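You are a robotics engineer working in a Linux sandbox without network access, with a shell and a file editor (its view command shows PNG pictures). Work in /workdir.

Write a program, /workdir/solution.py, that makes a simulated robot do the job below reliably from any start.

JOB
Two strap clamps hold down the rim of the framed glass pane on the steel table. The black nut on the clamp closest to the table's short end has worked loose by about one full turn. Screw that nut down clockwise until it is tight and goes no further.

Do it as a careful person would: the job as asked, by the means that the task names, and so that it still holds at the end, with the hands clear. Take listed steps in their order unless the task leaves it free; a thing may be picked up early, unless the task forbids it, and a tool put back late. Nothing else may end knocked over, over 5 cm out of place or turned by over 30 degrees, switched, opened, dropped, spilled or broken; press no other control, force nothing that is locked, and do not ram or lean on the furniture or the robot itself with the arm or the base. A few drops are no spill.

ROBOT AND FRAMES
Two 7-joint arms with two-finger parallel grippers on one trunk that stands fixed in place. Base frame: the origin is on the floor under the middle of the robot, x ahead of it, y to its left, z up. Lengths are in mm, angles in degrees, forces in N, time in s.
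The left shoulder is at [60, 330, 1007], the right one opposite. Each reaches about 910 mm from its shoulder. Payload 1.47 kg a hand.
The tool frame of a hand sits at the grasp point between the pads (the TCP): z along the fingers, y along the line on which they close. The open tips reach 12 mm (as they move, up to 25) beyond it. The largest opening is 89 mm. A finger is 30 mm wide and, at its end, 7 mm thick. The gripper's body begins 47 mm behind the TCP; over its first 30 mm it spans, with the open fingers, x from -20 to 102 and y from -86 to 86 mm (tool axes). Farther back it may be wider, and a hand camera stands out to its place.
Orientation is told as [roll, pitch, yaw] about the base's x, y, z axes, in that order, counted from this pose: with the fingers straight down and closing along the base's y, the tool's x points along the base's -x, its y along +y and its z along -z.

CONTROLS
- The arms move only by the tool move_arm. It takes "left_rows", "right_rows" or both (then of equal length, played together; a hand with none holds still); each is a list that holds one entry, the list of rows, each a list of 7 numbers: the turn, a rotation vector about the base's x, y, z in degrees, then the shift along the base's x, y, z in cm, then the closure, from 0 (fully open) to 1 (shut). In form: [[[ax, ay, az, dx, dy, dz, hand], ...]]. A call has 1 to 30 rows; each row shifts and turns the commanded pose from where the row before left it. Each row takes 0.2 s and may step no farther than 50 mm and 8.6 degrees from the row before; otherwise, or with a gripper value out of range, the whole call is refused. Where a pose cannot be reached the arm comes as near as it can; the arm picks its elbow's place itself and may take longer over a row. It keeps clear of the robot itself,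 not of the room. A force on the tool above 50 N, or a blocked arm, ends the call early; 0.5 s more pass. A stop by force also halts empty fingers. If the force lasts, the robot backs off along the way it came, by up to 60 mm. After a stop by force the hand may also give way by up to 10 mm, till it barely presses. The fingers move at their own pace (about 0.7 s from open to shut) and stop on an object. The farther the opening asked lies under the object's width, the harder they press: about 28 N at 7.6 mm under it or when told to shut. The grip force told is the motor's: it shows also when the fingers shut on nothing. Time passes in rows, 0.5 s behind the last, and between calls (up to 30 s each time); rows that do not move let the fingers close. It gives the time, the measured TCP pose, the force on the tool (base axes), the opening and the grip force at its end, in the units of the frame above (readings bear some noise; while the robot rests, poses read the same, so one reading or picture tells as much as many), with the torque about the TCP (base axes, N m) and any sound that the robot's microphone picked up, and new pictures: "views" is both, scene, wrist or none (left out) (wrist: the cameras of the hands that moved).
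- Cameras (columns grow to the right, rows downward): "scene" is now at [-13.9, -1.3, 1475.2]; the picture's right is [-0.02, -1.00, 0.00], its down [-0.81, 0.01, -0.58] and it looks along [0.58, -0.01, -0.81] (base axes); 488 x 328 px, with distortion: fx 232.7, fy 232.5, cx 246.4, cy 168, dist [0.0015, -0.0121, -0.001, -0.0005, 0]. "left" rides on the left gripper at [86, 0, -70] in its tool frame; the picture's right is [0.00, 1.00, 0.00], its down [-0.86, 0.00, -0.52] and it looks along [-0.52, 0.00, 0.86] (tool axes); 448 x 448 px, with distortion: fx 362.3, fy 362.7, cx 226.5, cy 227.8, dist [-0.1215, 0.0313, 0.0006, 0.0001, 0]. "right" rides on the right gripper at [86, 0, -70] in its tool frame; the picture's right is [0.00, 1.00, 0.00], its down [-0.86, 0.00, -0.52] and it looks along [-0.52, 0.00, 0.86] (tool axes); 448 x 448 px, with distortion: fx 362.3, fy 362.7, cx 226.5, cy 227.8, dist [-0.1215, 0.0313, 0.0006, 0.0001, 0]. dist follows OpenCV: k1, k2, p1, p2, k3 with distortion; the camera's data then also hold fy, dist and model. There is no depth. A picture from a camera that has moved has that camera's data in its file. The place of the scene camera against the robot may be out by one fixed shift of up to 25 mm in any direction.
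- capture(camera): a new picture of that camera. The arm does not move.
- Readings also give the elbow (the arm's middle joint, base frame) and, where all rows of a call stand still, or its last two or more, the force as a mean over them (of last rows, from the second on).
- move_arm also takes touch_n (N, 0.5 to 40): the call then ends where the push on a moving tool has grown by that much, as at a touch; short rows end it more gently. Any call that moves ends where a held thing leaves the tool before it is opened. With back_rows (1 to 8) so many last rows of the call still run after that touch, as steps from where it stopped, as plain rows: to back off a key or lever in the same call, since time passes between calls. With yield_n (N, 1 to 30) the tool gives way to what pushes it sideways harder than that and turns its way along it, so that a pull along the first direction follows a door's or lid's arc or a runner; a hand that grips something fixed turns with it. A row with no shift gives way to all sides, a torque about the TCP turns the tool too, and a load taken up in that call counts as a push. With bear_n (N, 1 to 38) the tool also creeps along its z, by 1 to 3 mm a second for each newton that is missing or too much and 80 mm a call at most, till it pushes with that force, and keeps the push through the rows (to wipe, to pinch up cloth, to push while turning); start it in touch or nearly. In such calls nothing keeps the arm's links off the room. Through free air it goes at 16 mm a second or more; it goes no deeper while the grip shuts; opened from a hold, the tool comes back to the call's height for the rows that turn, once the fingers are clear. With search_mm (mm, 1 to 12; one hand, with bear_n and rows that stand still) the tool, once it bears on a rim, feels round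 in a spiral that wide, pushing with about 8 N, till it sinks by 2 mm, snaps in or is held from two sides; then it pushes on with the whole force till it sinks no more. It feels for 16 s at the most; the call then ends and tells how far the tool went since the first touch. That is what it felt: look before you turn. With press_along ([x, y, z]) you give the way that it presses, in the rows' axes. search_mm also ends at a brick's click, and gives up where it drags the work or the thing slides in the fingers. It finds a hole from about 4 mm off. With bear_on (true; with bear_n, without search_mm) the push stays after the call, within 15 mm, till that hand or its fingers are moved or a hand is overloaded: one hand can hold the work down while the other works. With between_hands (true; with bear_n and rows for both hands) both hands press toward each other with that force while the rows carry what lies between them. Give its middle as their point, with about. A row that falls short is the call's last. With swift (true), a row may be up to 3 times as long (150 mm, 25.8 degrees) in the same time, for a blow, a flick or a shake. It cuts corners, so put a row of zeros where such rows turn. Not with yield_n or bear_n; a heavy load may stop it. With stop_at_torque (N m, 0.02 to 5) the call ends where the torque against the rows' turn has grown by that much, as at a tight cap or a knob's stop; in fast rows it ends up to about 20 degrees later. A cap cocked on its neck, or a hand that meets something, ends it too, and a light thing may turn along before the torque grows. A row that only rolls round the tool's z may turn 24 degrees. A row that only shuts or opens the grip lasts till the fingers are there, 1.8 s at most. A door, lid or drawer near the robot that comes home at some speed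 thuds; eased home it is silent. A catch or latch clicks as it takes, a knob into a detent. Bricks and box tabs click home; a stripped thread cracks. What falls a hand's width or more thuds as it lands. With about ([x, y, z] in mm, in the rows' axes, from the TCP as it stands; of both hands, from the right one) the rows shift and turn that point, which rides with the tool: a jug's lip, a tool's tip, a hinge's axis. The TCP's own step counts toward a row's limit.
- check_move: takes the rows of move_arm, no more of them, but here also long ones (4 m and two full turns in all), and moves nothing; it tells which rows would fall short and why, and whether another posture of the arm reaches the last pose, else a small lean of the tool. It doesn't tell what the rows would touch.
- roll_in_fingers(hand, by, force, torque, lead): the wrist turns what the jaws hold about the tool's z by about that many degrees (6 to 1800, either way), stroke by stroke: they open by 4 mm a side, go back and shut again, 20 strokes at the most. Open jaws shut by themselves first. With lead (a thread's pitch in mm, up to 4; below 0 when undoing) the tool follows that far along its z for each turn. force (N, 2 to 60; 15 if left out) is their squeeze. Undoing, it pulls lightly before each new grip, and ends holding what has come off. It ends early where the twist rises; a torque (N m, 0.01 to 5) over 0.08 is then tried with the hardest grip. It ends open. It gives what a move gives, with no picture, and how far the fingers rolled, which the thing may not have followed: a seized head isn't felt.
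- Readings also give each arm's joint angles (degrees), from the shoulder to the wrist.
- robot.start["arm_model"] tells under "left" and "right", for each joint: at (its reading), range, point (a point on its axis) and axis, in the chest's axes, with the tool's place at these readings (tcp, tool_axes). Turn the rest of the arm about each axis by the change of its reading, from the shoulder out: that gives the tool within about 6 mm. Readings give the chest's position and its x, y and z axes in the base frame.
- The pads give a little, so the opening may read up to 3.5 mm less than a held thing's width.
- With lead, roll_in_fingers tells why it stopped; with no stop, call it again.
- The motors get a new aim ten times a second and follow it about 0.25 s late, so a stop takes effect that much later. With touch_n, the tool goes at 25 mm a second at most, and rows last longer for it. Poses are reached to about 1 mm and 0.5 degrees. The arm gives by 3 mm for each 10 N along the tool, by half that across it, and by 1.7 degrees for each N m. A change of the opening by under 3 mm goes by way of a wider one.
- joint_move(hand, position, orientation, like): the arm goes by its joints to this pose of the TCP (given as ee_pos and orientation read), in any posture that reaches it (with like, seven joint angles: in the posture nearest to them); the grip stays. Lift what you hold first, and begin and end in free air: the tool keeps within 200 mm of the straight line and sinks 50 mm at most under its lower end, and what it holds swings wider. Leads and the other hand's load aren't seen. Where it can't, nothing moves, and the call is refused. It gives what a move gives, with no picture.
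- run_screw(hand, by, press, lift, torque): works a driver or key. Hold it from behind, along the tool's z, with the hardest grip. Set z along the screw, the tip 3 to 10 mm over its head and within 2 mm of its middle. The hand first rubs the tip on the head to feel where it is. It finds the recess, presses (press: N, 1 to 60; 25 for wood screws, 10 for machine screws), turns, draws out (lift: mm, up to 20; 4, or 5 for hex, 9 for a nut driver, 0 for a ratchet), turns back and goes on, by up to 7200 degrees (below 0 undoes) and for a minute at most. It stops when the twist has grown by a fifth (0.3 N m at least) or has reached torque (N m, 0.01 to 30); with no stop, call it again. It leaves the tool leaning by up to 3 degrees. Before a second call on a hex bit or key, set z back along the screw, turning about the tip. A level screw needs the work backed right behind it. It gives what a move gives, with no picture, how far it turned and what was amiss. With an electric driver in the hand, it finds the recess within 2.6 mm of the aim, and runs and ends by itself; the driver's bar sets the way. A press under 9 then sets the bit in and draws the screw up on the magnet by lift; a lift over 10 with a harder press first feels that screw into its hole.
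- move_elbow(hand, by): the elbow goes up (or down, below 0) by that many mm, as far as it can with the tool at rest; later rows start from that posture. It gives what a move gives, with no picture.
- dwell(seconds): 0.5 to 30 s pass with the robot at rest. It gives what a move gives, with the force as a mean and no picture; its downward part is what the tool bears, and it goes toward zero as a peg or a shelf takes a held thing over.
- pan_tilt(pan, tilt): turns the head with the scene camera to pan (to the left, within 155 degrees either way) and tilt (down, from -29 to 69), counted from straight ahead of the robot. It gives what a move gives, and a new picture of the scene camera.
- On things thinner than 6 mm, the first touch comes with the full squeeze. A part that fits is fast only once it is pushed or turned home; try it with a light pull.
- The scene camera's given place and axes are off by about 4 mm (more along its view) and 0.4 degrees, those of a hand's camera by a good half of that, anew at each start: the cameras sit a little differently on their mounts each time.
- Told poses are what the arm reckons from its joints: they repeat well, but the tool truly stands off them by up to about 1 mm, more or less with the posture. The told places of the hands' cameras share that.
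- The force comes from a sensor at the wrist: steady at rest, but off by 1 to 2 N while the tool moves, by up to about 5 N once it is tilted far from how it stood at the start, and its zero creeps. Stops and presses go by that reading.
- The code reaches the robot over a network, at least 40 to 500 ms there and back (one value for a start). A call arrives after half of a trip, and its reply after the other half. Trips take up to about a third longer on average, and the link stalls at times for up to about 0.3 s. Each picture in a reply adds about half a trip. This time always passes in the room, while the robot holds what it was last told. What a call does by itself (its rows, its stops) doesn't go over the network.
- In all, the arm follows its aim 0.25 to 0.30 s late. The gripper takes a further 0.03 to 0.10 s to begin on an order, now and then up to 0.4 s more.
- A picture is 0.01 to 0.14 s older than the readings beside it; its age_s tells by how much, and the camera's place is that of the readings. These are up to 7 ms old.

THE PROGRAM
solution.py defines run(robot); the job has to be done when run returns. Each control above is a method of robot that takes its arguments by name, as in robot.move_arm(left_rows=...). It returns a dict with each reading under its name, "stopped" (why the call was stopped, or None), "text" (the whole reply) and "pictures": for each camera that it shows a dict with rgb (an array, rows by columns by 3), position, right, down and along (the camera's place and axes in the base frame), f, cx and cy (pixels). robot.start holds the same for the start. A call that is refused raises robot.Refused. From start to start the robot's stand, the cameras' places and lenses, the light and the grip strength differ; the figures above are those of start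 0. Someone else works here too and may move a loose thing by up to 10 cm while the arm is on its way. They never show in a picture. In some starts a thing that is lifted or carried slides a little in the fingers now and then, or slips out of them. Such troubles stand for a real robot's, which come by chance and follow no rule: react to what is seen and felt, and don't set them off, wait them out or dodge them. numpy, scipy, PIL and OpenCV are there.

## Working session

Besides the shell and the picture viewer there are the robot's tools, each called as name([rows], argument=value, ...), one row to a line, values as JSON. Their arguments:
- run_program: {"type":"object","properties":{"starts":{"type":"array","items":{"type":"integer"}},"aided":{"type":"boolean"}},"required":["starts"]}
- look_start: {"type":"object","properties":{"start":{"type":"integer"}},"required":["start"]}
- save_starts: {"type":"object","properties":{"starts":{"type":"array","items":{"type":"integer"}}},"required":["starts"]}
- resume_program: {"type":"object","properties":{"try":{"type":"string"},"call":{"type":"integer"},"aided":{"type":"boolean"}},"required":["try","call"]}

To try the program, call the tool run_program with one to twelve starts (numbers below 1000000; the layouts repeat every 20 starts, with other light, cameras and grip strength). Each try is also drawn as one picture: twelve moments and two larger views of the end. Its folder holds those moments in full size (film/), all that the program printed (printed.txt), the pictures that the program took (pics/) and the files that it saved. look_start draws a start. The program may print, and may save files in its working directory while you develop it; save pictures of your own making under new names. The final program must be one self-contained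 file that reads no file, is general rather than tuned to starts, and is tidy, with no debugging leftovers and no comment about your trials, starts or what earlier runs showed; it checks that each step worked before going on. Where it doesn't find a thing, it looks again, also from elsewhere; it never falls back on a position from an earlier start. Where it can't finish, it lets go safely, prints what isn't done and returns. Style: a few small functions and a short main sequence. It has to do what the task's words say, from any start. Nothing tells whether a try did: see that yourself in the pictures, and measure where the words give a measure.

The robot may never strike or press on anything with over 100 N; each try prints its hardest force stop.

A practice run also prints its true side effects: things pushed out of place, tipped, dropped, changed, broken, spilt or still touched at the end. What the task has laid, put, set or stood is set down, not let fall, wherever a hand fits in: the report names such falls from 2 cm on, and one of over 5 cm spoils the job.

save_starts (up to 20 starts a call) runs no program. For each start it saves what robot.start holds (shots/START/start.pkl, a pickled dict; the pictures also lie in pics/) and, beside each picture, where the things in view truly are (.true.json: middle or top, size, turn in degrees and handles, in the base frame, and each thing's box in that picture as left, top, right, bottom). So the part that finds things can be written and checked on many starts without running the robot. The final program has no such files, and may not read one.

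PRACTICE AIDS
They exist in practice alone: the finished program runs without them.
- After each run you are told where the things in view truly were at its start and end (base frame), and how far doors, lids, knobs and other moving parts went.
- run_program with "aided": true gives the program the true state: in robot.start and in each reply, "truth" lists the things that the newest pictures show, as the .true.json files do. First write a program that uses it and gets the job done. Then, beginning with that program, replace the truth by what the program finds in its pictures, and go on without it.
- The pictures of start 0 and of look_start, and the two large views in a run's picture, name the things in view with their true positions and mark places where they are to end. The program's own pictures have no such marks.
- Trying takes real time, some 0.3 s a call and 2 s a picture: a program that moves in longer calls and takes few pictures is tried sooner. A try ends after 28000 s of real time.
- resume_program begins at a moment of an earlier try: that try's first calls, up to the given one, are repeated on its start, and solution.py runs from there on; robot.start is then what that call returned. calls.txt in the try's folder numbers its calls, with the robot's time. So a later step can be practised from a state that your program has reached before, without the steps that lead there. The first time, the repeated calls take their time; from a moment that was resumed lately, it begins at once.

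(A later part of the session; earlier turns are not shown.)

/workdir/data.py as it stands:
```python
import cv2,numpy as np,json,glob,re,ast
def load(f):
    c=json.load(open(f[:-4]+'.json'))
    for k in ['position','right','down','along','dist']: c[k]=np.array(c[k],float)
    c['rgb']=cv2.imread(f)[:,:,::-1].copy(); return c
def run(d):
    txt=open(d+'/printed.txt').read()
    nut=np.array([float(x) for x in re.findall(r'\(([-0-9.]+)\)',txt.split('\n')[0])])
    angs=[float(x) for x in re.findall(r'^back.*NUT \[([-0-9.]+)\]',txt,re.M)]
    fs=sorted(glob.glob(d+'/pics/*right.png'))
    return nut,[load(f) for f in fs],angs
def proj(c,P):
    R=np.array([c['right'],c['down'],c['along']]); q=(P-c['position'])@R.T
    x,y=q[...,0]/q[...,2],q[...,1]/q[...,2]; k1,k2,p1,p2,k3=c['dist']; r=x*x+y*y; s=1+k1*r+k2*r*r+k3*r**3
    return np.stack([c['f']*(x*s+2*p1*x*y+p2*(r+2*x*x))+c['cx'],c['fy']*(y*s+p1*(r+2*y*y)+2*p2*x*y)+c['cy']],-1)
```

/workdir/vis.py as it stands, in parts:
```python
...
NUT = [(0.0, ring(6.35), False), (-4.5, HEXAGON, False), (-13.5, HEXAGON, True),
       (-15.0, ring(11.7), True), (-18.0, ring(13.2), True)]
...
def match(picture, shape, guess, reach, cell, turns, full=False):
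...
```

```bash
cd /workdir; cat > t2.py <<'E'
from data import *; import vis,time,sys
from vis import *
np.set_printoptions(linewidth=200,suppress=True)
runs=[run(f'runs/007_start{s}') for s in (0,1,2,3,5,6,7,8)]
def tri(eyes,pts):
    D=[(q-e)/np.linalg.norm(q-e) for e,q in zip(eyes,pts)]; A=[np.eye(3)-np.outer(d,d) for d in D]
    X=np.linalg.solve(sum(A),sum(a@e for a,e in zip(A,eyes))); return X,max(np.linalg.norm(a@(X-e)) for a,e in zip(A,eyes))
for G0,BL,PW in [(.01,1,.5),(.03,.8,.5),(.03,.8,0),(.06,.8,0)]:
  vis.G0,vis.BL,vis.PW=G0,BL,PW; print(G0,BL,PW)
  for dz in (-12,0,12):
    out=[]
    for nut,ps,angs in runs:
        g=np.r_[nut[:2],866.5]+[-dz*.6,2,dz]; V=ps[4:8]
        M=[match(p,NUT,g,20,.5,np.arange(0,60,5)) for p in V]; X,r=tri([p['position'] for p in V],[m[1] for m in M]); r0=r
        M=[match(p,NUT,X,5,.25,np.arange(0,60,2)) for p in V]; X,r=tri([p['position'] for p in V],[m[1] for m in M])
        out.append([*(X-np.r_[nut[:2],866.5]),r0,r,min(m[0] for m in M),max(abs((m[2]+30)%60-30) for m in M)])
    out=np.array(out); print(dz,'maxabs',abs(out).max(0).round(2),'minscore',out[:,5].min().round(2))
  E=[];Sc=[]
  for nut,ps,angs in runs:
    g=np.r_[nut[:2],865]
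    M=[match(p,NUT,g,5,.2,np.arange(0,60,1)) for p in ps[9:17]]
    E.append([(m[2]-(a-210)+30)%60-30 for m,a in zip(M,angs)]); Sc+=[m[0] for m in M]
  print(np.round(E,1),np.min(Sc),np.mean(Sc))
E
time python3 t2.py
```

```text
0.01 1 0.5
-12 maxabs [0.8  1.27 4.78 2.6  2.4  0.65 2.  ] minscore 0.55
0 maxabs [0.94 1.39 4.71 2.42 2.4  0.65 4.  ] minscore 0.51
12 maxabs [0.81 1.31 5.26 2.7  2.52 0.65 2.  ] minscore 0.5
[[ 1.9  1.3  2.   2.1 -0.1 -0.1 -0.5 -0.2]
 [ 1.  -1.6  0.1  0.1  3.3  0.8  0.4  3. ]
 [ 0.6  3.6  0.3 -1.7  0.1  0.9 -0.9 -2. ]
 [-1.3 -1.   1.1 -0.2 -1.2  1.3 -2.2  0.6]
 [ 1.8  1.3  3.2  1.4 -0.7 -1.  -0.7  0.1]
 [-1.7 -0.1  1.3  0.7 -1.7  1.1  0.4 -3.8]
 [ 1.1  2.2 -1.3  0.7  2.4  4.2 -0.9 -2.4]
 [-0.2  2.1  0.3 -1.5  1.9  3.3 -0.5  0.7]] 0.4208507655599083 0.5080638745662247
0.03 0.8 0.5
-12 maxabs [0.83 1.28 4.86 2.92 2.28 0.54 2.  ] minscore 0.44
0 maxabs [0.94 1.19 4.71 2.42 2.35 0.56 4.  ] minscore 0.42
12 maxabs [0.86 1.23 5.43 2.75 2.39 0.55 2.  ] minscore 0.41
[[-1.1  1.3  2.   2.1 -0.1 -0.1  1.5 -0.2]
 [ 1.   0.4 -1.9  0.1  1.3  0.8 -0.6 -1. ]
 [ 0.6  2.6  3.3  1.3 -0.9  2.9  1.1  2. ]
 [-1.3  0.   0.1 -1.2 -0.2  1.3 -0.2 -2.4]
 [ 2.8  0.3  2.2  0.4 -0.7  0.   1.3  0.1]
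 [-1.7 -0.1 -0.7 -0.3 -1.7  1.1  0.4  0.2]
 [ 1.1  3.2 -0.3 -0.3 -1.6  0.2 -0.9 -2.4]
 [-0.2  1.1  0.3 -1.5  1.9  1.3 -0.5  0.7]] 0.3647441561036729 0.4389898816061719
0.03 0.8 0
-12 maxabs [0.83 1.23 4.86 2.6  2.29 0.53 2.  ] minscore 0.43
0 maxabs [0.94 1.19 4.71 2.42 2.35 0.55 4.  ] minscore 0.41
12 maxabs [0.88 1.28 5.34 2.76 2.4  0.55 2.  ] minscore 0.39
[[-1.1  1.3  1.   2.1 -0.1 -0.1  0.5 -0.2]
 [ 1.   0.4 -1.9  0.1  1.3  0.8 -0.6 -1. ]
 [ 0.6  2.6  3.3  1.3 -0.9  2.9  1.1  2. ]
 [-1.3  0.   0.1 -0.2 -1.2  1.3 -0.2 -3.4]
 [ 2.8  0.3  2.2  0.4  0.3  0.   1.3  0.1]
 [-1.7 -0.1 -0.7 -0.3 -1.7  1.1  0.4  0.2]
 [ 1.1  0.2 -0.3 -0.3 -1.6  0.2 -0.9 -2.4]
 [ 1.8  1.1  0.3 -1.5 -0.1  1.3 -0.5  0.7]] 0.3633103208780976 0.43454070992498506
0.06 0.8 0
-12 maxabs [0.88 1.16 4.95 2.34 2.23 0.45 2.  ] minscore 0.35
0 maxabs [0.94 1.19 4.63 2.42 2.35 0.45 4.  ] minscore 0.33
12 maxabs [0.87 1.24 5.34 2.76 2.39 0.46 2.  ] minscore 0.32
[[ 3.9  1.3  1.   2.1 -0.1 -0.1  1.5 -0.2]
 [ 1.   0.4 -1.9  0.1  1.3  0.8 -0.6 -1. ]
 [ 0.6  2.6  3.3  1.3  3.1  2.9  1.1  2. ]
 [-1.3  0.  -0.9 -0.2 -1.2  0.3 -0.2 -5.4]
 [ 0.8  0.3  2.2  0.4 -0.7  0.   1.3  0.1]
 [ 1.3 -0.1 -0.7 -0.3 -1.7  1.1 -1.6 -2.8]
 [ 1.1  3.2 -0.3 -0.3 -1.6  0.2 -0.9 -2.4]
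 [ 1.8  1.1  0.3 -0.5 -0.1  1.3  2.5  0.7]] 0.3020411788674806 0.3669246807430767
real	7m52.554s
user	7m42.309s
sys	0m5.169s
```

```bash
cd /workdir; ls; cat > t3.py <<'E'
from data import *; import vis,time,sys
from vis import *
np.set_printoptions(linewidth=200,suppress=True)
runs=[run(f'runs/007_start{s}') for s in (0,1,2,3,5,6,7,8)]
T=np.arange(0,60,2)
for G0,BL,PW in [(.01,1,1),(.03,.8,1),(.03,1.2,1)]:
  vis.G0,vis.BL,vis.PW=G0,BL,PW; print(G0,BL,PW)
  E={.15:[],.3:[],.6:[]};Sc=[];t=time.time()
  for nut,ps,angs in runs:
    g=np.r_[nut[:2],865]
    S=[match(p,NUT,g,5,.2,T,True).max((1,2)) for p in ps[9:17]]
    Sc+=[(s.max(),s.min()) for s in S]
    for fr in E:
        A=[np.degrees(np.angle((np.maximum(s-s.max()+fr*np.ptp(s),0)*np.exp(6j*np.radians(T))).sum()))/6 for s in S]
        E[fr].append([(m-(a-210)+30)%60-30 for m,a in zip(A,angs)])
  for fr,e in E.items(): print(fr,'sd',np.std(e).round(2),'max',np.abs(e).max().round(2),'diff sd',np.std(np.diff(e,axis=1)).round(2),'diff max',np.abs(np.diff(e,axis=1)).max().round(2))
  print(np.min(Sc,0),np.mean(Sc,0),(time.time()-t)/64)
print(np.round(E[.3],1))
E
time python3 t3.py
```

```text
common.txt
data.py
fitmodel.py
mont.py
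ov.py
pics
runs
shots
solution.py
start0
t1.py
t2.py
vis.py
0.01 1 1
0.15 sd 1.25 max 3.69 diff sd 1.47 diff max 4.39
0.3 sd 1.38 max 3.31 diff sd 1.65 diff max 6.29
0.6 sd 1.78 max 5.82 diff sd 2.35 diff max 8.49
[0.42753523 0.30514952] [0.51503644 0.38122447] 0.508294653147459
0.03 0.8 1
0.15 sd 1.18 max 4.17 diff sd 1.35 diff max 4.27
0.3 sd 1.16 max 3.42 diff sd 1.4 diff max 4.16
0.6 sd 1.1 max 2.85 diff sd 1.34 diff max 3.75
[0.3643273  0.25109428] [0.44331217 0.31214543] 0.45775914564728737
0.03 1.2 1
0.15 sd 1.3 max 5.29 diff sd 1.4 diff max 4.19
0.3 sd 1.3 max 4.12 diff sd 1.35 diff max 3.81
0.6 sd 1.7 max 3.98 diff sd 1.94 diff max 3.98
[0.35532588 0.24830685] [0.4237563  0.31900996] 0.43075472116470337
[[ 2.   1.4  1.1 -0.2 -0.6  0.2  1.8  1.7]
 [ 2.5  1.  -0.9  1.7  2.4  1.9  2.7  3.8]
 [ 2.2  2.1  2.1  0.8  1.   1.8 -1.  -1.1]
 [-1.4  0.   1.  -0.9  0.1  2.1  1.7  0.4]
 [ 1.7  0.2  0.3 -0.3 -0.8 -0.2  1.5  1.5]
 [ 0.2  0.   0.9  0.2  0.1  1.  -2.4 -1.9]
 [ 1.8  1.6  1.1  2.6  0.3  4.1  0.8 -0. ]
 [ 1.3  0.8  0.8  0.6  2.1  2.9  2.5  2.3]]
real	1m31.838s
user	1m29.912s
sys	0m1.166s
```

```bash
cd /workdir; cat > t3.py <<'E'
from data import *; import vis,time,sys
from vis import *
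np.set_printoptions(linewidth=200,suppress=True)
runs=[run(f'runs/007_start{s}') for s in (0,1,2,3,5,6,7,8)]
T=np.arange(0,60,3)
def ang(s,fr=.5): return np.degrees(np.angle((np.maximum(s-s.max()+fr*np.ptp(s),0)*np.exp(6j*np.radians(T))).sum()))/6
for name,shape,reach in [('nut',NUT,5),('hex2',NUT[1:3],1.5),('hex1',NUT[1:2],1.5)]:
 for G0,BL in [(.01,.8),(.03,.8)]:
  vis.G0,vis.BL,vis.PW=G0,BL,1
  E=[];t=time.time()
  for nut,ps,angs in runs:
    row=[]
    for p,a,z in [(p,210,866.5) for p in ps[4:8]]+[(ps[17],angs[-1],865)]+[(p,a,865) for p,a in zip(ps[9:13],angs)]:
        g=np.r_[nut[:2],z]
        if reach<5: g=match(p,NUT,g,5,.4,np.arange(0,60,10))[1]
        s=match(p,shape,g,reach,.2,T,True).max((1,2))
        row.append((ang(s)-(a-210)+30)%60-30)
    E.append(row)
  E=np.array(E); print(name,G0,'rms per view',np.sqrt((E**2).mean(0)).round(1),'max',abs(E).max(0).round(1))
E
time python3 t3.py
```

```text
nut 0.01 rms per view [0.4 0.5 0.7 0.4 1.6 1.  0.8 1.2 1.1] max [0.7 0.9 1.4 0.9 3.  2.4 2.  2.4 1.9]
nut 0.03 rms per view [0.4 0.5 0.6 0.4 1.4 1.  0.8 0.9 1.1] max [0.7 0.9 1.  0.9 2.5 2.2 1.6 1.7 2.1]
hex2 0.01 rms per view [0.4 0.3 0.6 0.5 1.2 1.1 0.6 0.8 1. ] max [0.7 0.4 1.1 1.1 1.9 1.5 1.  1.3 1.8]
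hex2 0.03 rms per view [0.4 0.3 0.6 0.4 1.2 1.1 0.6 0.7 0.9] max [0.7 0.6 1.4 0.9 1.7 1.6 0.8 1.2 1.9]
hex1 0.01 rms per view [0.6 1.1 1.  0.7 1.9 1.3 1.4 1.1 0.9] max [1.3 1.5 1.5 1.4 3.8 2.6 2.  2.2 1.5]
hex1 0.03 rms per view [0.7 0.8 1.  0.8 1.9 0.9 1.2 0.9 0.8] max [1.4 1.1 1.4 1.3 3.5 1.3 1.7 1.7 1.3]
real	1m17.923s
user	1m17.120s
sys	0m0.791s
```

```bash
cd /workdir; cat > solution.py <<'E'
"""Screw down the loose nut of the strap clamp at the table's short end, with the fingers.

The right hand's camera finds the clamp and the nut by their outlines. The fingers feel the
stud's height, run the nut down until it seats, and tighten it until it is seen to turn no more.
"""
import cv2
import numpy as np
from scipy.ndimage import gaussian_filter

UP = np.array([0.0, 0.0, 1.0])
STILL = [0.0] * 6
FULL_GAP = 89.0
CLEAR_GAP = 36.0        # the fingers pass the nut's corners freely
TIP_REACH = 24.5        # of the shut fingers, beyond the TCP
GRIP_DEPTH = 12.5       # of the finger tips, under the stud's top: just clear of the nut's flange
HOVER = 35.0            # over the gripping height, between strokes
SEAT_TORQUE = 0.22      # N m
NO_ADVANCE = 3.5        # degrees a stroke
NUT_FLATS = 18.8

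LEFT_REST = (380, 330, 1160)
LOOKOUTS = [(480, -20, 1100), (520, -170, 1100), (560, 90, 1120), (380, -120, 1120), (640, -60, 1100)]
STUD_HEIGHTS = range(790, 951, 20)
# Offsets from the stud's top, with yaws. Views spread evenly round it cancel the camera's mounting error.
CLAMP_VIEWS = [((-20, -60, 170), 0), ((-20, 60, 170), 0)]
NUT_VIEWS = [((0, 0, 50), -30), ((0, 0, 50), -150), ((0, 0, 50), -270)]
HOVER_YAW = -50


def arc(radius, start=0, end=360, sides=36):
    return radius * np.exp(1j * np.radians(np.linspace(start, end, sides + 1)))


# A shape is a list of level outlines about the stud's top:
# (height, corners as x + iy, whether only the side towards the camera shows).
HEXAGON = arc(NUT_FLATS / np.sqrt(3), sides=6)
STUD, WASHER = (0.0, arc(6.35), False), (-18.0, arc(13.2), True)
NUT = [STUD, WASHER, (-4.5, HEXAGON, False), (-13.5, HEXAGON, True), (-15.0, arc(11.7), True)]
CLAMP = [STUD, WASHER,
         (-20.0, np.array([30 + 13.4j, -90.5 + 13.4j, -90.5 - 13.4j, 30 - 13.4j]), False),  # strap
         (-20.0, np.r_[-14 + 7j, arc(7, 90, 270, 12) - 47.5, -14 - 7j], False),  # slot behind the nut
         (-20.0, arc(7, -60, 60, 8) + 14.8, False),  # slot ahead of the nut
         (-26.0, np.array([33 - 13.4j, 53 - 6j]), False),  # nose
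         (-26.0, np.array([33 + 13.4j, 53 + 6j]), False),
         (-30.0, np.array([53 - 6j, 53 + 6j]), False)]
NUT_TURNS = np.arange(0, 60, 3)
# The robot faces the short end and both straps point at the pane,
# so the clamp at that end is the one whose nose points away from the robot.
CLAMP_TURNS = np.arange(-25, 26, 5)
MIN_CLAMP_FIT, MIN_NUT_FIT = 0.47, 0.35


class Unfinished(Exception):
    """A step did not work."""


class Hand:
    """One arm, fingers pointing down, with its latest readings."""

    def __init__(self, robot, side):
        self.robot, self.side = robot, side
        self.read(robot.start)

    def read(self, reply):
        self.position = np.array(reply[f"{self.side}_ee_pos"], float)
        self.yaw = (reply[f"{self.side}_orientation"][2] + 330) % 360 - 330
        self.gap = reply[f"{self.side}_finger_gap"]
        self.picture = reply["pictures"].get(self.side)

    def play(self, steps, gap, **options):
        """Run the steps with the fingers set to gap; returns why the move stopped, or None."""
        rows = [[*map(float, step), 1 - gap / FULL_GAP] for step in steps]
        reply = self.robot.move_arm(**{f"{self.side}_rows": [rows]}, **options)
        self.read(reply)
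        return reply["stopped"]

    def go(self, position, yaw, gap, pace=40, **options):
        """Set the fingers, shift, then roll; raises unless the hand arrives."""
        shift, roll = position - self.position, yaw - self.yaw
        shifts, rolls = int(np.linalg.norm(shift) / pace) + 1, int(abs(roll) / 20) + 1
        steps = [[0, 0, 0, *shift / shifts / 10]] * shifts + [[0, 0, roll / rolls, 0, 0, 0]] * rolls
        stopped = self.play([STILL] + steps + [STILL], gap, **options)
        if stopped or np.linalg.norm(position - self.position) > 4 or abs(yaw - self.yaw) > 4:
            raise Unfinished(f"the {self.side} hand did not reach {np.round(position)}: {stopped or 'it fell short'}")

    def look(self, position, yaw, gap=FULL_GAP):
        self.go(position, yaw, gap, views="wrist")
        return self.picture


def project(picture, points):
    """Pixels of base-frame points; those far out of view come to lie outside the picture."""
    seen = (points - picture["position"]) @ np.array([picture["right"], picture["down"], picture["along"]]).T
    x, y = seen[..., 0] / seen[..., 2], seen[..., 1] / seen[..., 2]
    k1, k2, p1, p2, k3 = picture["dist"]
    r2 = x * x + y * y
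    radial = 1 + r2 * (k1 + r2 * (k2 + r2 * k3))
    column = picture["cx"] + picture["f"] * (x * radial + 2 * p1 * x * y + p2 * (r2 + 2 * x * x))
    row = picture["cy"] + picture["fy"] * (y * radial + 2 * p2 * x * y + p1 * (r2 + 2 * y * y))
    in_view = (seen[..., 2] > 0) & (r2 < 1.5)
    return np.where(in_view[..., None], np.dstack([column, row]), -99).astype(np.float32)


def edge_map(picture, centre, cells, cell):
    """Edges on the level plane through centre, as doubled normal angles so that their polarity drops out."""
    x, y = np.mgrid[-cells:cells + 1, -cells:cells + 1] * cell
    grey = np.log(picture["rgb"].mean(axis=2) + 10).astype(np.float32)
    plan = cv2.remap(grey, project(picture, centre + np.dstack([x, y, 0 * x])), None,
                     cv2.INTER_CUBIC, borderValue=np.nan)
    pixel = np.linalg.norm(centre - picture["position"]) / picture["f"] / cell
    blur = max(0.7, 0.9 * pixel)
    slope = gaussian_filter(plan, blur, order=(1, 0)) + 1j * gaussian_filter(plan, blur, order=(0, 1))
    slope = np.nan_to_num(slope) * pixel
    edges = np.exp(2j * np.angle(slope)) * abs(slope) / (abs(slope) + 0.01)
    return np.dstack([edges.real, edges.imag]).astype(np.float32)


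def stencil(outline, facing, cells, cell):
    """An outline drawn like an edge map, with unit weight; with facing, only the sides that face that way."""
    drawn, length = np.zeros((2 * cells + 1, 2 * cells + 1), complex), 0
    for a, b in zip(outline[:-1], outline[1:]):
        normal = -1j * (b - a) / abs(b - a)
        if facing is None or (normal / facing).real > 0:
            count = int(2 * abs(b - a) / cell) + 1
            points = np.rint((a + (b - a) * (np.arange(count) + 0.5) / count) / cell) + cells * (1 + 1j)
            np.add.at(drawn, (points.real.astype(int), points.imag.astype(int)), normal ** 2 * abs(b - a) / count)
            length += abs(b - a)
    return (np.dstack([drawn.real, drawn.imag]) / length).astype(np.float32)


def match(picture, shape, turns, guess, reach, cell):
    """Search for a shape at the height of guess; returns the best fit for each turn, and the best place."""
    size, span = int(max(abs(outline).max() for _, outline, _ in shape) / cell) + 2, int(reach / cell)
    towards_camera = complex(*(picture["position"] - guess)[:2])
    fits = 0
    for height in {part[0] for part in shape}:
        edges = edge_map(picture, guess + height * UP, span + size, cell)
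        stencils = [sum(stencil(outline * np.exp(1j * turn), towards_camera if one_side else None, size, cell)
                        for level, outline, one_side in shape if level == height) for turn in np.radians(turns)]
        fits = fits + np.array([cv2.matchTemplate(edges, drawn, cv2.TM_CCORR) for drawn in stencils]) / len(shape)
    _, i, j = np.unravel_index(fits.argmax(), fits.shape)
    return fits.max(axis=(1, 2)), guess + [(i - span) * cell, (j - span) * cell, 0]


def triangulate(eyes, points):
    """The point nearest to the rays from the eyes through the points, and by how much they miss it."""
    rays = [(point - eye) / np.linalg.norm(point - eye) for eye, point in zip(eyes, points)]
    across = [np.eye(3) - np.outer(ray, ray) for ray in rays]
    point = np.linalg.solve(sum(across), sum(a @ eye for a, eye in zip(across, eyes)))
    return point, max(np.linalg.norm(a @ (point - eye)) for a, eye in zip(across, eyes))


def spot_clamp(picture):
    """The rough place of the stud's top from one picture, trying all likely heights."""
    eye, along = picture["position"], picture["along"]
    found = [match(picture, CLAMP, CLAMP_TURNS, eye + along * (height - eye[2]) / along[2], 200, 1.4)
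             for height in STUD_HEIGHTS]
    fits, stud = max(found, key=lambda result: result[0].max())
    if fits.max() < MIN_CLAMP_FIT:
        raise Unfinished("the clamp is not in view")
    return stud


def refine(hand, stud, views, shape, turns, min_fit, reach, cell):
    """A better place of the stud's top, from several views that have to agree."""
    pictures = [hand.look(stud + offset, yaw) for offset, yaw in views]
    for scale in (1, 0.5):
        found = [match(picture, shape, turns, stud, reach * scale, cell * scale) for picture in pictures]
        stud, miss = triangulate([picture["position"] for picture in pictures], [place for _, place in found])
    if miss > 6 or min(fits.max() for fits, _ in found) < min_fit:
        raise Unfinished("a closer look does not confirm the nut's place")
    return stud


def find_stud(hand, lookout):
    stud = spot_clamp(hand.look(lookout, 0))
    stud = refine(hand, stud, CLAMP_VIEWS, CLAMP, CLAMP_TURNS, MIN_CLAMP_FIT, reach=30, cell=1.0)
    return refine(hand, stud, NUT_VIEWS, NUT, NUT_TURNS, MIN_NUT_FIT, reach=14, cell=0.5)


def feel_grip_place(hand, stud):
    """Touch the stud's top with shut fingers; returns the TCP's place for gripping the hexagon."""
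    hand.go(stud + (TIP_REACH + 14) * UP, HOVER_YAW, 0, pace=10)
    touched = hand.play([[0, 0, 0, 0, 0, -0.2]] * 13, 0, touch_n=4)
    contact = np.array([stud[0], stud[1], hand.position[2]])
    if not touched or abs(contact[2] - TIP_REACH - stud[2]) > 10:
        raise Unfinished("the stud was not felt where it was seen")
    hand.go(contact + 10 * UP, HOVER_YAW, 0)
    return contact - GRIP_DEPTH * UP


def nut_angle(hand, stud, grip):
    """Let go, rise and look; returns the hexagon's turn in degrees (modulo 60, anticlockwise)."""
    picture = hand.look(grip + HOVER * UP, HOVER_YAW, CLEAR_GAP)
    fits, _ = match(picture, NUT, NUT_TURNS, stud, 6, 0.2)
    if fits.max() < MIN_NUT_FIT:
        raise Unfinished("the nut is no longer seen")
    peak = np.maximum(fits - (fits.max() + fits.min()) / 2, 0)
    return np.degrees(np.angle(peak @ np.exp(6j * np.radians(NUT_TURNS)))) / 6


def stroke(hand, grip, angle, pace, rows, **options):
    """Grip two flats and turn clockwise; returns why the turn stopped early, or None."""
    yaw = (angle + 20) % 60 - 80
    hand.go(grip + HOVER * UP, yaw, CLEAR_GAP)
    hand.go(grip, yaw, CLEAR_GAP, pace=5, touch_n=8)
    hand.play([STILL] * 2, 0)
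    if abs(hand.gap - NUT_FLATS) > 3.5:
        raise Unfinished(f"the fingers closed to {hand.gap} mm, not on the nut's flats")
    return hand.play([[0, 0, -pace, 0, 0, 0]] * rows, 0, **options)


def run_down(hand, stud, grip):
    """Turn the loose nut until the wrist feels it seat."""
    for _ in range(6):
        stopped = stroke(hand, grip, nut_angle(hand, stud, grip), 12, 15, stop_at_torque=SEAT_TORQUE)
        if stopped and "torque" in stopped:
            return
    raise Unfinished("the nut does not seat")


def tighten(hand, stud, grip):
    """Turn firmly, letting the fingers slip, until two whole strokes in a row leave the nut where it was."""
    angle, stalled = nut_angle(hand, stud, grip), 0
    for _ in range(16):
        stopped = stroke(hand, grip, angle, 22, 7)
        before, angle = angle, nut_angle(hand, stud, grip)
        advance = (before - angle + 30) % 60 - 30
        stalled = stalled + 1 if abs(advance) < NO_ADVANCE and not stopped else 0
        if stalled == 2:
            return
    raise Unfinished("the nut keeps moving")


def attempt(robot, step):
    """Run a step; returns whether it worked, and prints why if not."""
    try:
        step()
        return True
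    except (Unfinished, robot.Refused) as problem:
        print(f"Step failed: {problem}")
        return False


def screw_down(hand, lookout):
    stud = find_stud(hand, lookout)
    grip = feel_grip_place(hand, stud)
    run_down(hand, stud, grip)
    tighten(hand, stud, grip)


def withdraw(hand, height):
    hand.go(np.array([*hand.position[:2], max(height, hand.position[2])]), 0, CLEAR_GAP)


def run(robot):
    left, right = Hand(robot, "left"), Hand(robot, "right")
    attempt(robot, lambda: left.go(LEFT_REST, left.yaw, FULL_GAP))
    for lookout in LOOKOUTS:
        tight = attempt(robot, lambda: screw_down(right, lookout))
        clear = attempt(robot, lambda: withdraw(right, lookout[2]))
        if tight or not clear:
            break
    print("The nut is tight and goes no further." if tight else "Not done: the nut is not known to be tight.")
    if not clear:
        print("Not done: the hand could not be drawn fully clear.")
E
cp solution.py main.py
cat > dbg.txt <<'E'


# ---- development logging only ----
import time as _t
_play, _match, _refine, _angle, _feel, _spot = Hand.play, match, refine, nut_angle, feel_grip_place, spot_clamp
_last = {}
def _truth(reply):
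    t = reply.get("truth")
    if t:
        t = t["things"] if isinstance(t, dict) else t
        for o in t:
            if o["name"] == "outer clamp nut": _last["now"] = o["now"]
_read = Hand.read
def _rd(self, reply):
    _read(self, reply); _truth(reply); _last["r"] = reply
Hand.read = _rd
_log = open("log.txt", "w")
def _p(*a): print(*a, file=_log, flush=True)
def _pl(self, steps, gap, **o):
    s = _play(self, steps, gap, **o); r = _last["r"]
    if s or gap == 0: _p("play t", r["clock"], "p", self.position, "yaw", round(self.yaw, 1), "gap", self.gap, "gf", r["right_grasp_force"], "F", r["right_ft_force"], "Mz", r["right_moment"][2], "true", _last.get("now"), (s or "")[:110])
    return s
Hand.play = _pl
def match(*a):
    f, p = _match(*a); _last.setdefault("fits", []).append(round(float(f.max()), 2)); return f, p
def _fits():
    return _last.pop("fits", None)
def spot_clamp(p):
    try:
        s = _spot(p); _p("spot", s.round(1), _fits()); return s
    except Unfinished:
        _p("spot FAILED", _fits()); raise
def refine(*a, **k):
    try:
        s = _refine(*a, **k); _p("refine", s.round(1), _fits()); return s
    except Unfinished:
        _p("refine FAILED", _fits()); raise
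def nut_angle(*a):
    s = _angle(*a); _p("angle", round(s, 1), _fits(), "true", _last.get("now"), "err", None if "now" not in _last else round((s - _last["now"] + 210 + 30) % 60 - 30, 1)); return s
E
cat main.py dbg.txt > solution.py; python3 - <<'E'
import pickle,json,time,numpy as np,main
np.set_printoptions(suppress=True)
# the start pictures as an offline check of the finder from other viewpoints
for i in range(0,20,2):
    s=pickle.load(open(f'shots/{i}/start.pkl','rb'))
    for c in ('right','left'):
        tr=[o for o in json.load(open(f'shots/{i}/pics/000_scene.true.json'))['things']+json.load(open(f'shots/{i}/pics/000_{c}.true.json'))['things'] if o['name']=='outer clamp nut']
        p=s['pictures'][c]; t=time.time(); eye,along=p['position'],p['along']
        found=[main.match(p,main.CLAMP,main.CLAMP_TURNS,eye+along*(h-eye[2])/along[2],200,1.4) for h in main.STUD_HEIGHTS]
        f,st=max(found,key=lambda r:r[0].max())
        print(i,c,round(float(f.max()),2),(st-tr[0]['centre']-[0,0,10]).round() if tr else st.round(),round(time.time()-t,1),end=' | ')
    print()
E
```

```text
0 right 0.61 [0. 1. 3.] 5.2 | 0 left 0.57 [-3.  2.  3.] 5.3 | 
2 right 0.61 [-4. -1.  3.] 5.2 | 2 left 0.45 [ 21. 162.  23.] 5.3 | 
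4 right 0.55 [ 14.   4. -17.] 5.4 | 4 left 0.47 [ 48. 158.   3.] 5.5 | 
6 right 0.59 [ 18.   6. -17.] 5.1 | 6 left 0.53 [ 23.  -7. -17.] 5.5 | 
8 right 0.6 [-8. -1.  3.] 5.6 | 8 left 0.61 [ 13.  -9. -17.] 5.4 | 
10 right 0.37 [ 35.  11. -77.] 5.4 | 10 left 0.56 [ 11. -10. -17.] 5.7 | 
12 right 0.6 [ 21.   5. -17.] 5.6 | 12 left 0.44 [ 19. 160.  23.] 5.7 | 
14 right 0.51 [ 22.   9. -17.] 5.6 | 14 left 0.4 [ 39. 155.   3.] 5.7 | 
16 right 0.55 [-7. -2.  3.] 5.6 | 16 left 0.39 [ 27. 293.  23.] 5.5 | 
18 right 0.59 [-6. -1.  3.] 4.7 | 18 left 0.39 [-61. 252. -57.] 4.9 | 
```

run_program(starts=[17], aided=true)

```text
start 17: the program ran to its end; ended at 16 s after 5 calls; force stops 0; side effects: none; picture: runs/008_start17/film.png
truly, at the start (base frame, mm): outer clamp nut middle [643.0, 3.0, 857.0], turned to 210.0 degrees (shut -150.0, open 720.0); steel step block middle [548.0, 3.0, 842.0], turned -90.0 degrees; pack one catch middle [596.0, 299.0, 918.0], turned to -0.0 degrees (shut 0.0, open 9.0); steel clamp strap middle [625.0, 3.0, 836.0], turned -90.0 degrees; outer clamp washer middle [643.0, 3.0, 849.0], slid to 1.1 (shut -1.0, open 6.0); drill battery middle [594.0, 299.0, 862.0], turned 92.0 degrees; drill head rocker switch middle [668.0, 277.0, 930.0], turned to -12.0 degrees (shut -12.0, open 12.0); drill head speed dial middle [670.0, 324.0, 936.0], turned to -45.0 degrees (shut -45.0, open 45.0); wooden block middle [695.0, 8.0, 817.0], turned 90.0 degrees
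truly, at the end (base frame, mm): outer clamp nut middle [643.0, 3.0, 857.0], turned to 210.0 degrees (shut -150.0, open 720.0); outer clamp washer middle [643.0, 3.0, 849.0], slid to 1.1 (shut -1.0, open 6.0); steel clamp strap middle [625.0, 3.0, 836.0], turned -90.0 degrees; steel step block middle [548.0, 3.0, 842.0], turned -90.0 degrees; wooden block middle [695.0, 8.0, 817.0], turned 90.0 degrees; stop screw middle [643.0, 104.0, 797.0], turned 90.0 degrees; drill head rocker switch middle [668.0, 277.0, 930.0], turned to -12.0 degrees (shut -12.0, open 12.0); framed glass pane middle [802.0, -4.0, 805.0], turned 90.0 degrees; stop screw middle [744.0, 155.0, 797.0], turned 90.0 degrees; pack one catch middle [596.0, 299.0, 918.0], turned to -0.0 degrees (shut 0.0, open 9.0); drill head speed dial middle [670.0, 324.0, 936.0], turned to -45.0 degrees (shut -45.0, open 45.0); drill battery middle [594.0, 299.0, 862.0], turned 92.0 degrees; drill tool head middle [760.0, 320.0, 890.0], turned 92.0 degrees; wooden block middle [910.0, 12.0, 817.0], turned 90.0 degrees; inner clamp nut middle [998.0, 3.0, 856.0], turned to -141.4 degrees (shut -150.0, open 720.0); inner clamp washer middle [998.0, 3.0, 847.0], slid to -0.7 (shut -1.0, open 6.0)
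truly, parts that move: outer clamp nut turns from -150 (shut) to 720 (open) degrees: 210 at the start, 210 to 210 on the way, 210 at the end; pack one catch turns from 0 (shut) to 9 (open) degrees: -0 at the start, -0 to -0 on the way, -0 at the end; outer clamp washer slides from -1 (shut) to 6 (open) mm: 1.1 at the start, 1.1 to 1.1 on the way, 1.1 at the end; drill head rocker switch turns from -12 (shut) to 12 (open) degrees: -12 at the start, -12 to -12 on the way, -12 at the end; drill head speed dial turns from -45 (shut) to 45 (open) degrees: -45 at the start, -45 to -45 on the way, -45 at the end; inner clamp nut turns from -150 (shut) to 720 (open) degrees: -141.4 at the start, -141.4 to -141.4 on the way, -141.4 at the end; inner clamp washer slides from -1 (shut) to 6 (open) mm: -0.7 at the start, -0.7 to -0.7 on the way, -0.7 at the end
Step failed: the right hand did not reach [ 621.   64. 1040.]: it fell short
Step failed: the right hand did not reach [ 620.   23. 1100.]: it fell short
Not done: the nut is not known to be tight.
Not done: the hand could not be drawn fully clear.
```

```bash
cd /workdir; d=$(ls -d runs/* | tail -1); ls $d; cat $d/printed.txt; cat $(find $d -name log.txt)
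```

```text
calls.txt
film
film.png
log.txt
pics
printed.txt
solution.py
Step failed: the right hand did not reach [ 621.   64. 1040.]: it fell short
Step failed: the right hand did not reach [ 620.   23. 1100.]: it fell short
Not done: the nut is not known to be tight.
Not done: the hand could not be drawn fully clear.
spot [641.3   3.7 870. ] [0.44, 0.52, 0.56, 0.65, 0.65, 0.46, 0.36, 0.32, 0.37]
refine FAILED None
```

```bash
cd /workdir; python3 - <<'E'
s=open('main.py').read()
s=s.replace("LOOKOUTS = [(480, -20, 1100), (520, -170, 1100), (560, 90, 1120), (380, -120, 1120), (640, -60, 1100)]",
"LOOKOUTS = [(480, -20, 1080), (500, -160, 1080), (470, 90, 1080), (380, -100, 1080), (590, -80, 1080)]")
s=s.replace("CLAMP_VIEWS = [((-20, -60, 170), 0), ((-20, 60, 170), 0)]","CLAMP_VIEWS = [((-100, -90, 215), 0), ((-100, 20, 215), 0)]")
s=s.replace("MIN_CLAMP_FIT, MIN_NUT_FIT = 0.47, 0.35","MIN_CLAMP_FIT, MIN_NUT_FIT = 0.5, 0.35")
s=s.replace('''def withdraw(hand, height):
    hand.go(np.array([*hand.position[:2], max(height, hand.position[2])]), 0, CLEAR_GAP)
''','''def withdraw(hand, lookout):
    """Let go, rise straight off the work, and return to the lookout."""
    hand.go(hand.position + np.clip(lookout[2] - hand.position[2], 0, 60) * UP, hand.yaw, CLEAR_GAP)
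    hand.go(lookout, 0, CLEAR_GAP)
''').replace("withdraw(right, lookout[2])","withdraw(right, lookout)")
open('main.py','w').write(s)
E
cat main.py dbg.txt > solution.py
```

```text
(no output)
```

run_program(starts=[17,5], aided=true)

```text
start 17: the program ran to its end; ended at 119 s after 43 calls; force stops 0; side effects: none; picture: runs/009_start17/film.png
truly, at the start (base frame, mm): outer clamp nut middle [643.0, 3.0, 857.0], turned to 210.0 degrees (shut -150.0, open 720.0); steel step block middle [548.0, 3.0, 842.0], turned -90.0 degrees; pack one catch middle [596.0, 299.0, 918.0], turned to -0.0 degrees (shut 0.0, open 9.0); steel clamp strap middle [625.0, 3.0, 836.0], turned -90.0 degrees; outer clamp washer middle [643.0, 3.0, 849.0], slid to 1.1 (shut -1.0, open 6.0); drill battery middle [594.0, 299.0, 862.0], turned 92.0 degrees; drill head rocker switch middle [668.0, 277.0, 930.0], turned to -12.0 degrees (shut -12.0, open 12.0); drill head speed dial middle [670.0, 324.0, 936.0], turned to -45.0 degrees (shut -45.0, open 45.0); wooden block middle [695.0, 8.0, 817.0], turned 90.0 degrees
truly, at the end (base frame, mm): outer clamp nut middle [643.0, 3.0, 856.0], turned to -144.8 degrees (shut -150.0, open 720.0); steel step block middle [548.0, 3.0, 842.0], turned -90.0 degrees; steel clamp strap middle [625.0, 3.0, 836.0], turned -90.0 degrees; outer clamp washer middle [643.0, 3.0, 847.0], slid to -0.8 (shut -1.0, open 6.0); pack one catch middle [596.0, 299.0, 918.0], turned to -0.0 degrees (shut 0.0, open 9.0); wooden block middle [695.0, 8.0, 817.0], turned 90.0 degrees; stop screw middle [643.0, 104.0, 797.0], turned 90.0 degrees; drill head speed dial middle [670.0, 324.0, 936.0], turned to -45.0 degrees (shut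 -45.0, open 45.0); drill battery middle [594.0, 299.0, 862.0], turned 92.0 degrees; drill head rocker switch middle [668.0, 277.0, 930.0], turned to -12.0 degrees (shut -12.0, open 12.0); stop screw middle [744.0, 155.0, 797.0], turned 90.0 degrees; framed glass pane middle [802.0, -4.0, 805.0], turned 90.0 degrees
truly, parts that move: outer clamp nut turns from -150 (shut) to 720 (open) degrees: 210 at the start, -144.9 to 210 on the way, -144.8 at the end; pack one catch turns from 0 (shut) to 9 (open) degrees: -0 at the start, -0 to -0 on the way, -0 at the end; outer clamp washer slides from -1 (shut) to 6 (open) mm: 1.1 at the start, -0.8 to 1.1 on the way, -0.8 at the end; drill head rocker switch turns from -12 (shut) to 12 (open) degrees: -12 at the start, -12 to -12 on the way, -12 at the end; drill head speed dial turns from -45 (shut) to 45 (open) degrees: -45 at the start, -45 to -45 on the way, -45 at the end; inner clamp nut turns from -150 (shut) to 720 (open) degrees: -141.4 at the start, -141.4 to -140.8 on the way, -140.8 at the end
The nut is tight and goes no further.

start 5: the program ran to its end; ended at 131 s after 48 calls; force stops 0; side effects: none; picture: runs/009_start5/film.png
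truly, at the start (base frame, mm): outer clamp nut middle [593.0, -47.0, 857.0], turned to 210.0 degrees (shut -150.0, open 720.0); pack one catch middle [546.0, 249.0, 918.0], turned to -0.0 degrees (shut 0.0, open 9.0); drill head rocker switch middle [618.0, 227.0, 930.0], turned to -12.0 degrees (shut -12.0, open 12.0); drill battery middle [544.0, 249.0, 862.0], turned 92.0 degrees; drill head speed dial middle [620.0, 274.0, 936.0], turned to -45.0 degrees (shut -45.0, open 45.0); steel step block middle [498.0, -47.0, 842.0], turned -90.0 degrees; stop screw middle [593.0, 54.0, 797.0], turned 90.0 degrees; steel clamp strap middle [575.0, -47.0, 836.0], turned -90.0 degrees; outer clamp washer middle [593.0, -47.0, 849.0], slid to 1.1 (shut -1.0, open 6.0); drill tool head middle [710.0, 269.0, 890.0], turned 92.0 degrees; stop screw middle [694.0, 105.0, 797.0], turned 90.0 degrees; wooden block middle [645.0, -42.0, 817.0], turned 90.0 degrees; framed glass pane middle [752.0, -54.0, 805.0], turned 90.0 degrees
truly, at the end (base frame, mm): outer clamp nut middle [593.0, -47.0, 856.0], turned to -142.3 degrees (shut -150.0, open 720.0); steel step block middle [498.0, -47.0, 842.0], turned -90.0 degrees; steel clamp strap middle [575.0, -47.0, 836.0], turned -90.0 degrees; outer clamp washer middle [593.0, -47.0, 847.0], slid to -0.7 (shut -1.0, open 6.0); pack one catch middle [546.0, 249.0, 918.0], turned to -0.0 degrees (shut 0.0, open 9.0); stop screw middle [593.0, 54.0, 797.0], turned 90.0 degrees; wooden block middle [645.0, -42.0, 817.0], turned 90.0 degrees; drill head rocker switch middle [618.0, 227.0, 930.0], turned to -12.0 degrees (shut -12.0, open 12.0); drill head speed dial middle [620.0, 274.0, 936.0], turned to -45.0 degrees (shut -45.0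, open 45.0); drill battery middle [544.0, 249.0, 862.0], turned 92.0 degrees; stop screw middle [694.0, 105.0, 797.0], turned 90.0 degrees; framed glass pane middle [752.0, -54.0, 805.0], turned 90.0 degrees; drill tool head middle [710.0, 269.0, 890.0], turned 92.0 degrees
truly, parts that move: outer clamp nut turns from -150 (shut) to 720 (open) degrees: 210 at the start, -142.3 to 210 on the way, -142.3 at the end; pack one catch turns from 0 (shut) to 9 (open) degrees: -0 at the start, -0 to -0 on the way, -0 at the end; drill head rocker switch turns from -12 (shut) to 12 (open) degrees: -12 at the start, -12 to -12 on the way, -12 at the end; drill head speed dial turns from -45 (shut) to 45 (open) degrees: -45 at the start, -45 to -45 on the way, -45 at the end; outer clamp washer slides from -1 (shut) to 6 (open) mm: 1.1 at the start, -0.7 to 1.1 on the way, -0.7 at the end; inner clamp nut turns from -150 (shut) to 720 (open) degrees: -141.4 at the start, -141.4 to -140.6 on the way, -140.6 at the end
The nut is tight and goes no further.
```

```bash
cd /workdir; for d in runs/009_*; do echo $d; cat $d/printed.txt; cat $d/log.txt; done
```

```text
runs/009_start17
The nut is tight and goes no further.
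spot [641.5   3.5 870. ] [0.38, 0.48, 0.54, 0.61, 0.63, 0.45, 0.35, 0.33, 0.34]
refine [643.7   4.3 866.1] [0.66, 0.74, 0.69, 0.76]
refine [643.1   3.4 865.7] [0.72, 0.63, 0.7, 0.75, 0.67, 0.72]
play t 30.8 p [643.2   4.  905.1] yaw -49.8 gap 0.0 gf 18.9 F [0.0, 0.1, -0.3] Mz -0.01 true 210.0 
play t 33.6 p [643.3   4.  890.3] yaw -49.9 gap 0.0 gf 19.4 F [-0.1, -0.1, 0.6] Mz -0.01 true 210.0 stopped in row 10 (right hand): the force on the tool changed by as much as was asked; the commanded pose now 
play t 35.1 p [643.4   3.1 900.2] yaw -49.9 gap 0.0 gf 19.3 F [0.2, 0.3, 0.0] Mz -0.01 true 210.0 
angle -0.1 [0.69] true 210.0 err -0.1
play t 43.7 p [642.3   3.6 877.7] yaw -60.1 gap 18.8 gf 27.8 F [0.6, -0.2, 0.1] Mz 0.03 true 210.0 
play t 48.3 p [642.4   3.2 876.7] yaw -240.1 gap 18.8 gf 28.2 F [-0.2, -1.9, -2.3] Mz 0.04 true 29.9 
angle -0.1 [0.67] true 29.9 err -0.0
play t 59.1 p [642.5   3.5 878.2] yaw -59.9 gap 18.8 gf 28.6 F [-0.1, -0.7, 0.2] Mz 0.02 true 29.9 
play t 62.4 p [642.4   3.4 877.4] yaw -193.2 gap 19.2 gf 27.5 F [-0.6, 0.3, 0.1] Mz -0.02 true -103.0 stopped in row 12 (right hand): the torque grew by the amount asked; the commanded pose is now the measured on
angle -12.3 [0.59] true -102.9 err 0.6
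play t 72.2 p [642.2   3.9 877.8] yaw -72.4 gap 18.8 gf 27.7 F [-1.5, -0.1, 1.0] Mz -0.05 true -102.9 
play t 74.5 p [643.1   2.6 877.5] yaw -226.2 gap 18.8 gf 27.5 F [-2.0, -2.6, 0.3] Mz 0.21 true -136.3 
angle 14.6 [0.63] true -136.3 err 0.9
play t 84.5 p [643.2   2.8 878.4] yaw -45.8 gap 18.8 gf 27.8 F [-2.0, -1.3, 0.5] Mz 0.08 true -136.2 
play t 86.7 p [643.9   2.7 878.4] yaw -199.3 gap 22.0 gf 27.8 F [-0.3, -1.0, 0.4] Mz 0.14 true -140.7 
angle 9.3 [0.62] true -140.7 err 0.0
play t 96.5 p [642.2   4.  878.3] yaw -50.4 gap 18.8 gf 27.6 F [-3.9, -0.3, 1.2] Mz -0.05 true -140.7 
play t 98.7 p [643.9   2.7 878.4] yaw -204.8 gap 22.0 gf 27.8 F [0.2, -2.9, 1.4] Mz 0.17 true -142.7 
angle 6.4 [0.63] true -142.7 err -0.9
play t 108.2 p [643.2   2.9 877.4] yaw -53.7 gap 19.2 gf 27.7 F [-1.1, -0.6, 1.1] Mz 0.15 true -142.7 
play t 110.4 p [643.1   3.2 877.6] yaw -207.6 gap 22.0 gf 28.2 F [0.1, 0.3, -0.2] Mz 0.21 true -144.9 
angle 4.0 [0.6] true -144.8 err -1.2
runs/009_start5
The nut is tight and goes no further.
spot [593.9 -46.1 870. ] [0.46, 0.53, 0.59, 0.62, 0.63, 0.46, 0.38, 0.32, 0.31]
refine [596.8 -46.9 866. ] [0.67, 0.68, 0.68, 0.72]
refine [593.4 -46.5 869.9] [0.73, 0.67, 0.75, 0.7, 0.6, 0.73]
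play t 31.4 p [593.2 -46.6 907.9] yaw -49.7 gap 0.0 gf 17.3 F [-0.2, 0.1, 0.2] Mz 0.0 true 210.0 
play t 34.2 p [593.3 -46.9 891.3] yaw -49.9 gap 0.0 gf 17.1 F [0.0, -0.1, 0.4] Mz 0.01 true 210.0 stopped in row 10 (right hand): the force on the tool changed by as much as was asked; the commanded pose now 
play t 35.8 p [593.7 -46.8 901.5] yaw -49.9 gap 0.0 gf 17.0 F [-0.3, 0.0, -0.2] Mz 0.0 true 210.0 
angle -1.3 [0.62] true 210.0 err -1.3
play t 44.2 p [593.2 -47.2 878.3] yaw -61.4 gap 19.2 gf 21.1 F [-1.4, -0.6, 0.4] Mz 0.08 true 209.7 
play t 48.9 p [593.5 -47.3 877.3] yaw -241.4 gap 19.2 gf 21.3 F [-0.1, -0.5, -1.1] Mz 0.04 true 29.1 
angle -3.0 [0.62] true 29.1 err -2.1
play t 59.4 p [592.6 -46.4 879. ] yaw -62.8 gap 19.2 gf 20.6 F [0.5, 0.2, 0.6] Mz 0.09 true 29.0 
play t 62.8 p [594.2 -47.3 878.3] yaw -197.3 gap 18.8 gf 20.7 F [0.2, -0.2, 0.1] Mz -0.1 true -107.1 stopped in row 12 (right hand): the torque grew by the amount asked; the commanded pose is now the measured on
angle -18.4 [0.6] true -107.0 err -1.4
play t 72.8 p [593.3 -47.  878.7] yaw -78.2 gap 19.2 gf 21.1 F [-0.7, -0.4, 0.6] Mz 0.15 true -107.0 
play t 75.0 p [592.9 -46.6 879.5] yaw -231.9 gap 20.7 gf 20.7 F [-0.6, -0.3, 0.4] Mz 0.31 true -130.7 
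angle 20.0 [0.63] true -130.7 err 0.7
play t 85.2 p [593.2 -47.  878.7] yaw -40.2 gap 19.2 gf 20.8 F [-3.3, -1.9, 1.5] Mz -0.09 true -130.6 
play t 87.4 p [594.2 -47.6 878.9] yaw -194.0 gap 22.0 gf 20.7 F [1.2, -2.9, 0.3] Mz 0.21 true -135.6 
angle 14.2 [0.62] true -135.6 err -0.2
play t 96.7 p [592.6 -46.5 879.6] yaw -46.0 gap 19.2 gf 21.5 F [-2.2, -1.4, 0.6] Mz 0.1 true -135.5 
play t 98.9 p [592.9 -47.3 879.9] yaw -199.7 gap 22.0 gf 20.7 F [-1.2, -3.0, -0.1] Mz 0.19 true -140.7 
angle 7.8 [0.6] true -140.7 err -1.5
play t 108.7 p [593.1 -46.9 878.7] yaw -52.0 gap 19.2 gf 21.0 F [-0.7, -0.6, 0.2] Mz 0.09 true -140.7 
play t 110.9 p [594.1 -47.6 879.1] yaw -206.1 gap 22.0 gf 20.6 F [1.1, -2.7, 0.2] Mz 0.18 true -141.4 
angle 7.6 [0.63] true -141.4 err -1.0
play t 120.5 p [592.6 -46.2 878.4] yaw -52.2 gap 19.2 gf 21.0 F [-1.6, -1.5, 0.0] Mz 0.13 true -141.4 
play t 122.8 p [593.6 -47.1 878.5] yaw -206.5 gap 22.0 gf 20.2 F [0.4, -3.0, 0.0] Mz 0.2 true -142.3 
angle 5.8 [0.64] true -142.3 err -1.9
```

```bash
cd /workdir; python3 - <<'E'
s=open('main.py').read()
s=s.replace("until two whole strokes in a row","until three whole strokes in a row").replace("if stalled == 2:","if stalled == 3:").replace("for _ in range(16):","for _ in range(20):")
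open('main.py','w').write(s)
E
cat main.py dbg.txt > solution.py; cat >> solution.py <<'E'

def run(robot):
    left, right = Hand(robot, "left"), Hand(robot, "right")
    attempt(robot, lambda: left.go(LEFT_REST, left.yaw, FULL_GAP))
    for lookout in LOOKOUTS[1:]:
        _p("LOOKOUT", lookout)
        _p(attempt(robot, lambda: find_stud(right, lookout)), attempt(robot, lambda: withdraw(right, lookout)))
E
```

```text
(no output)
```

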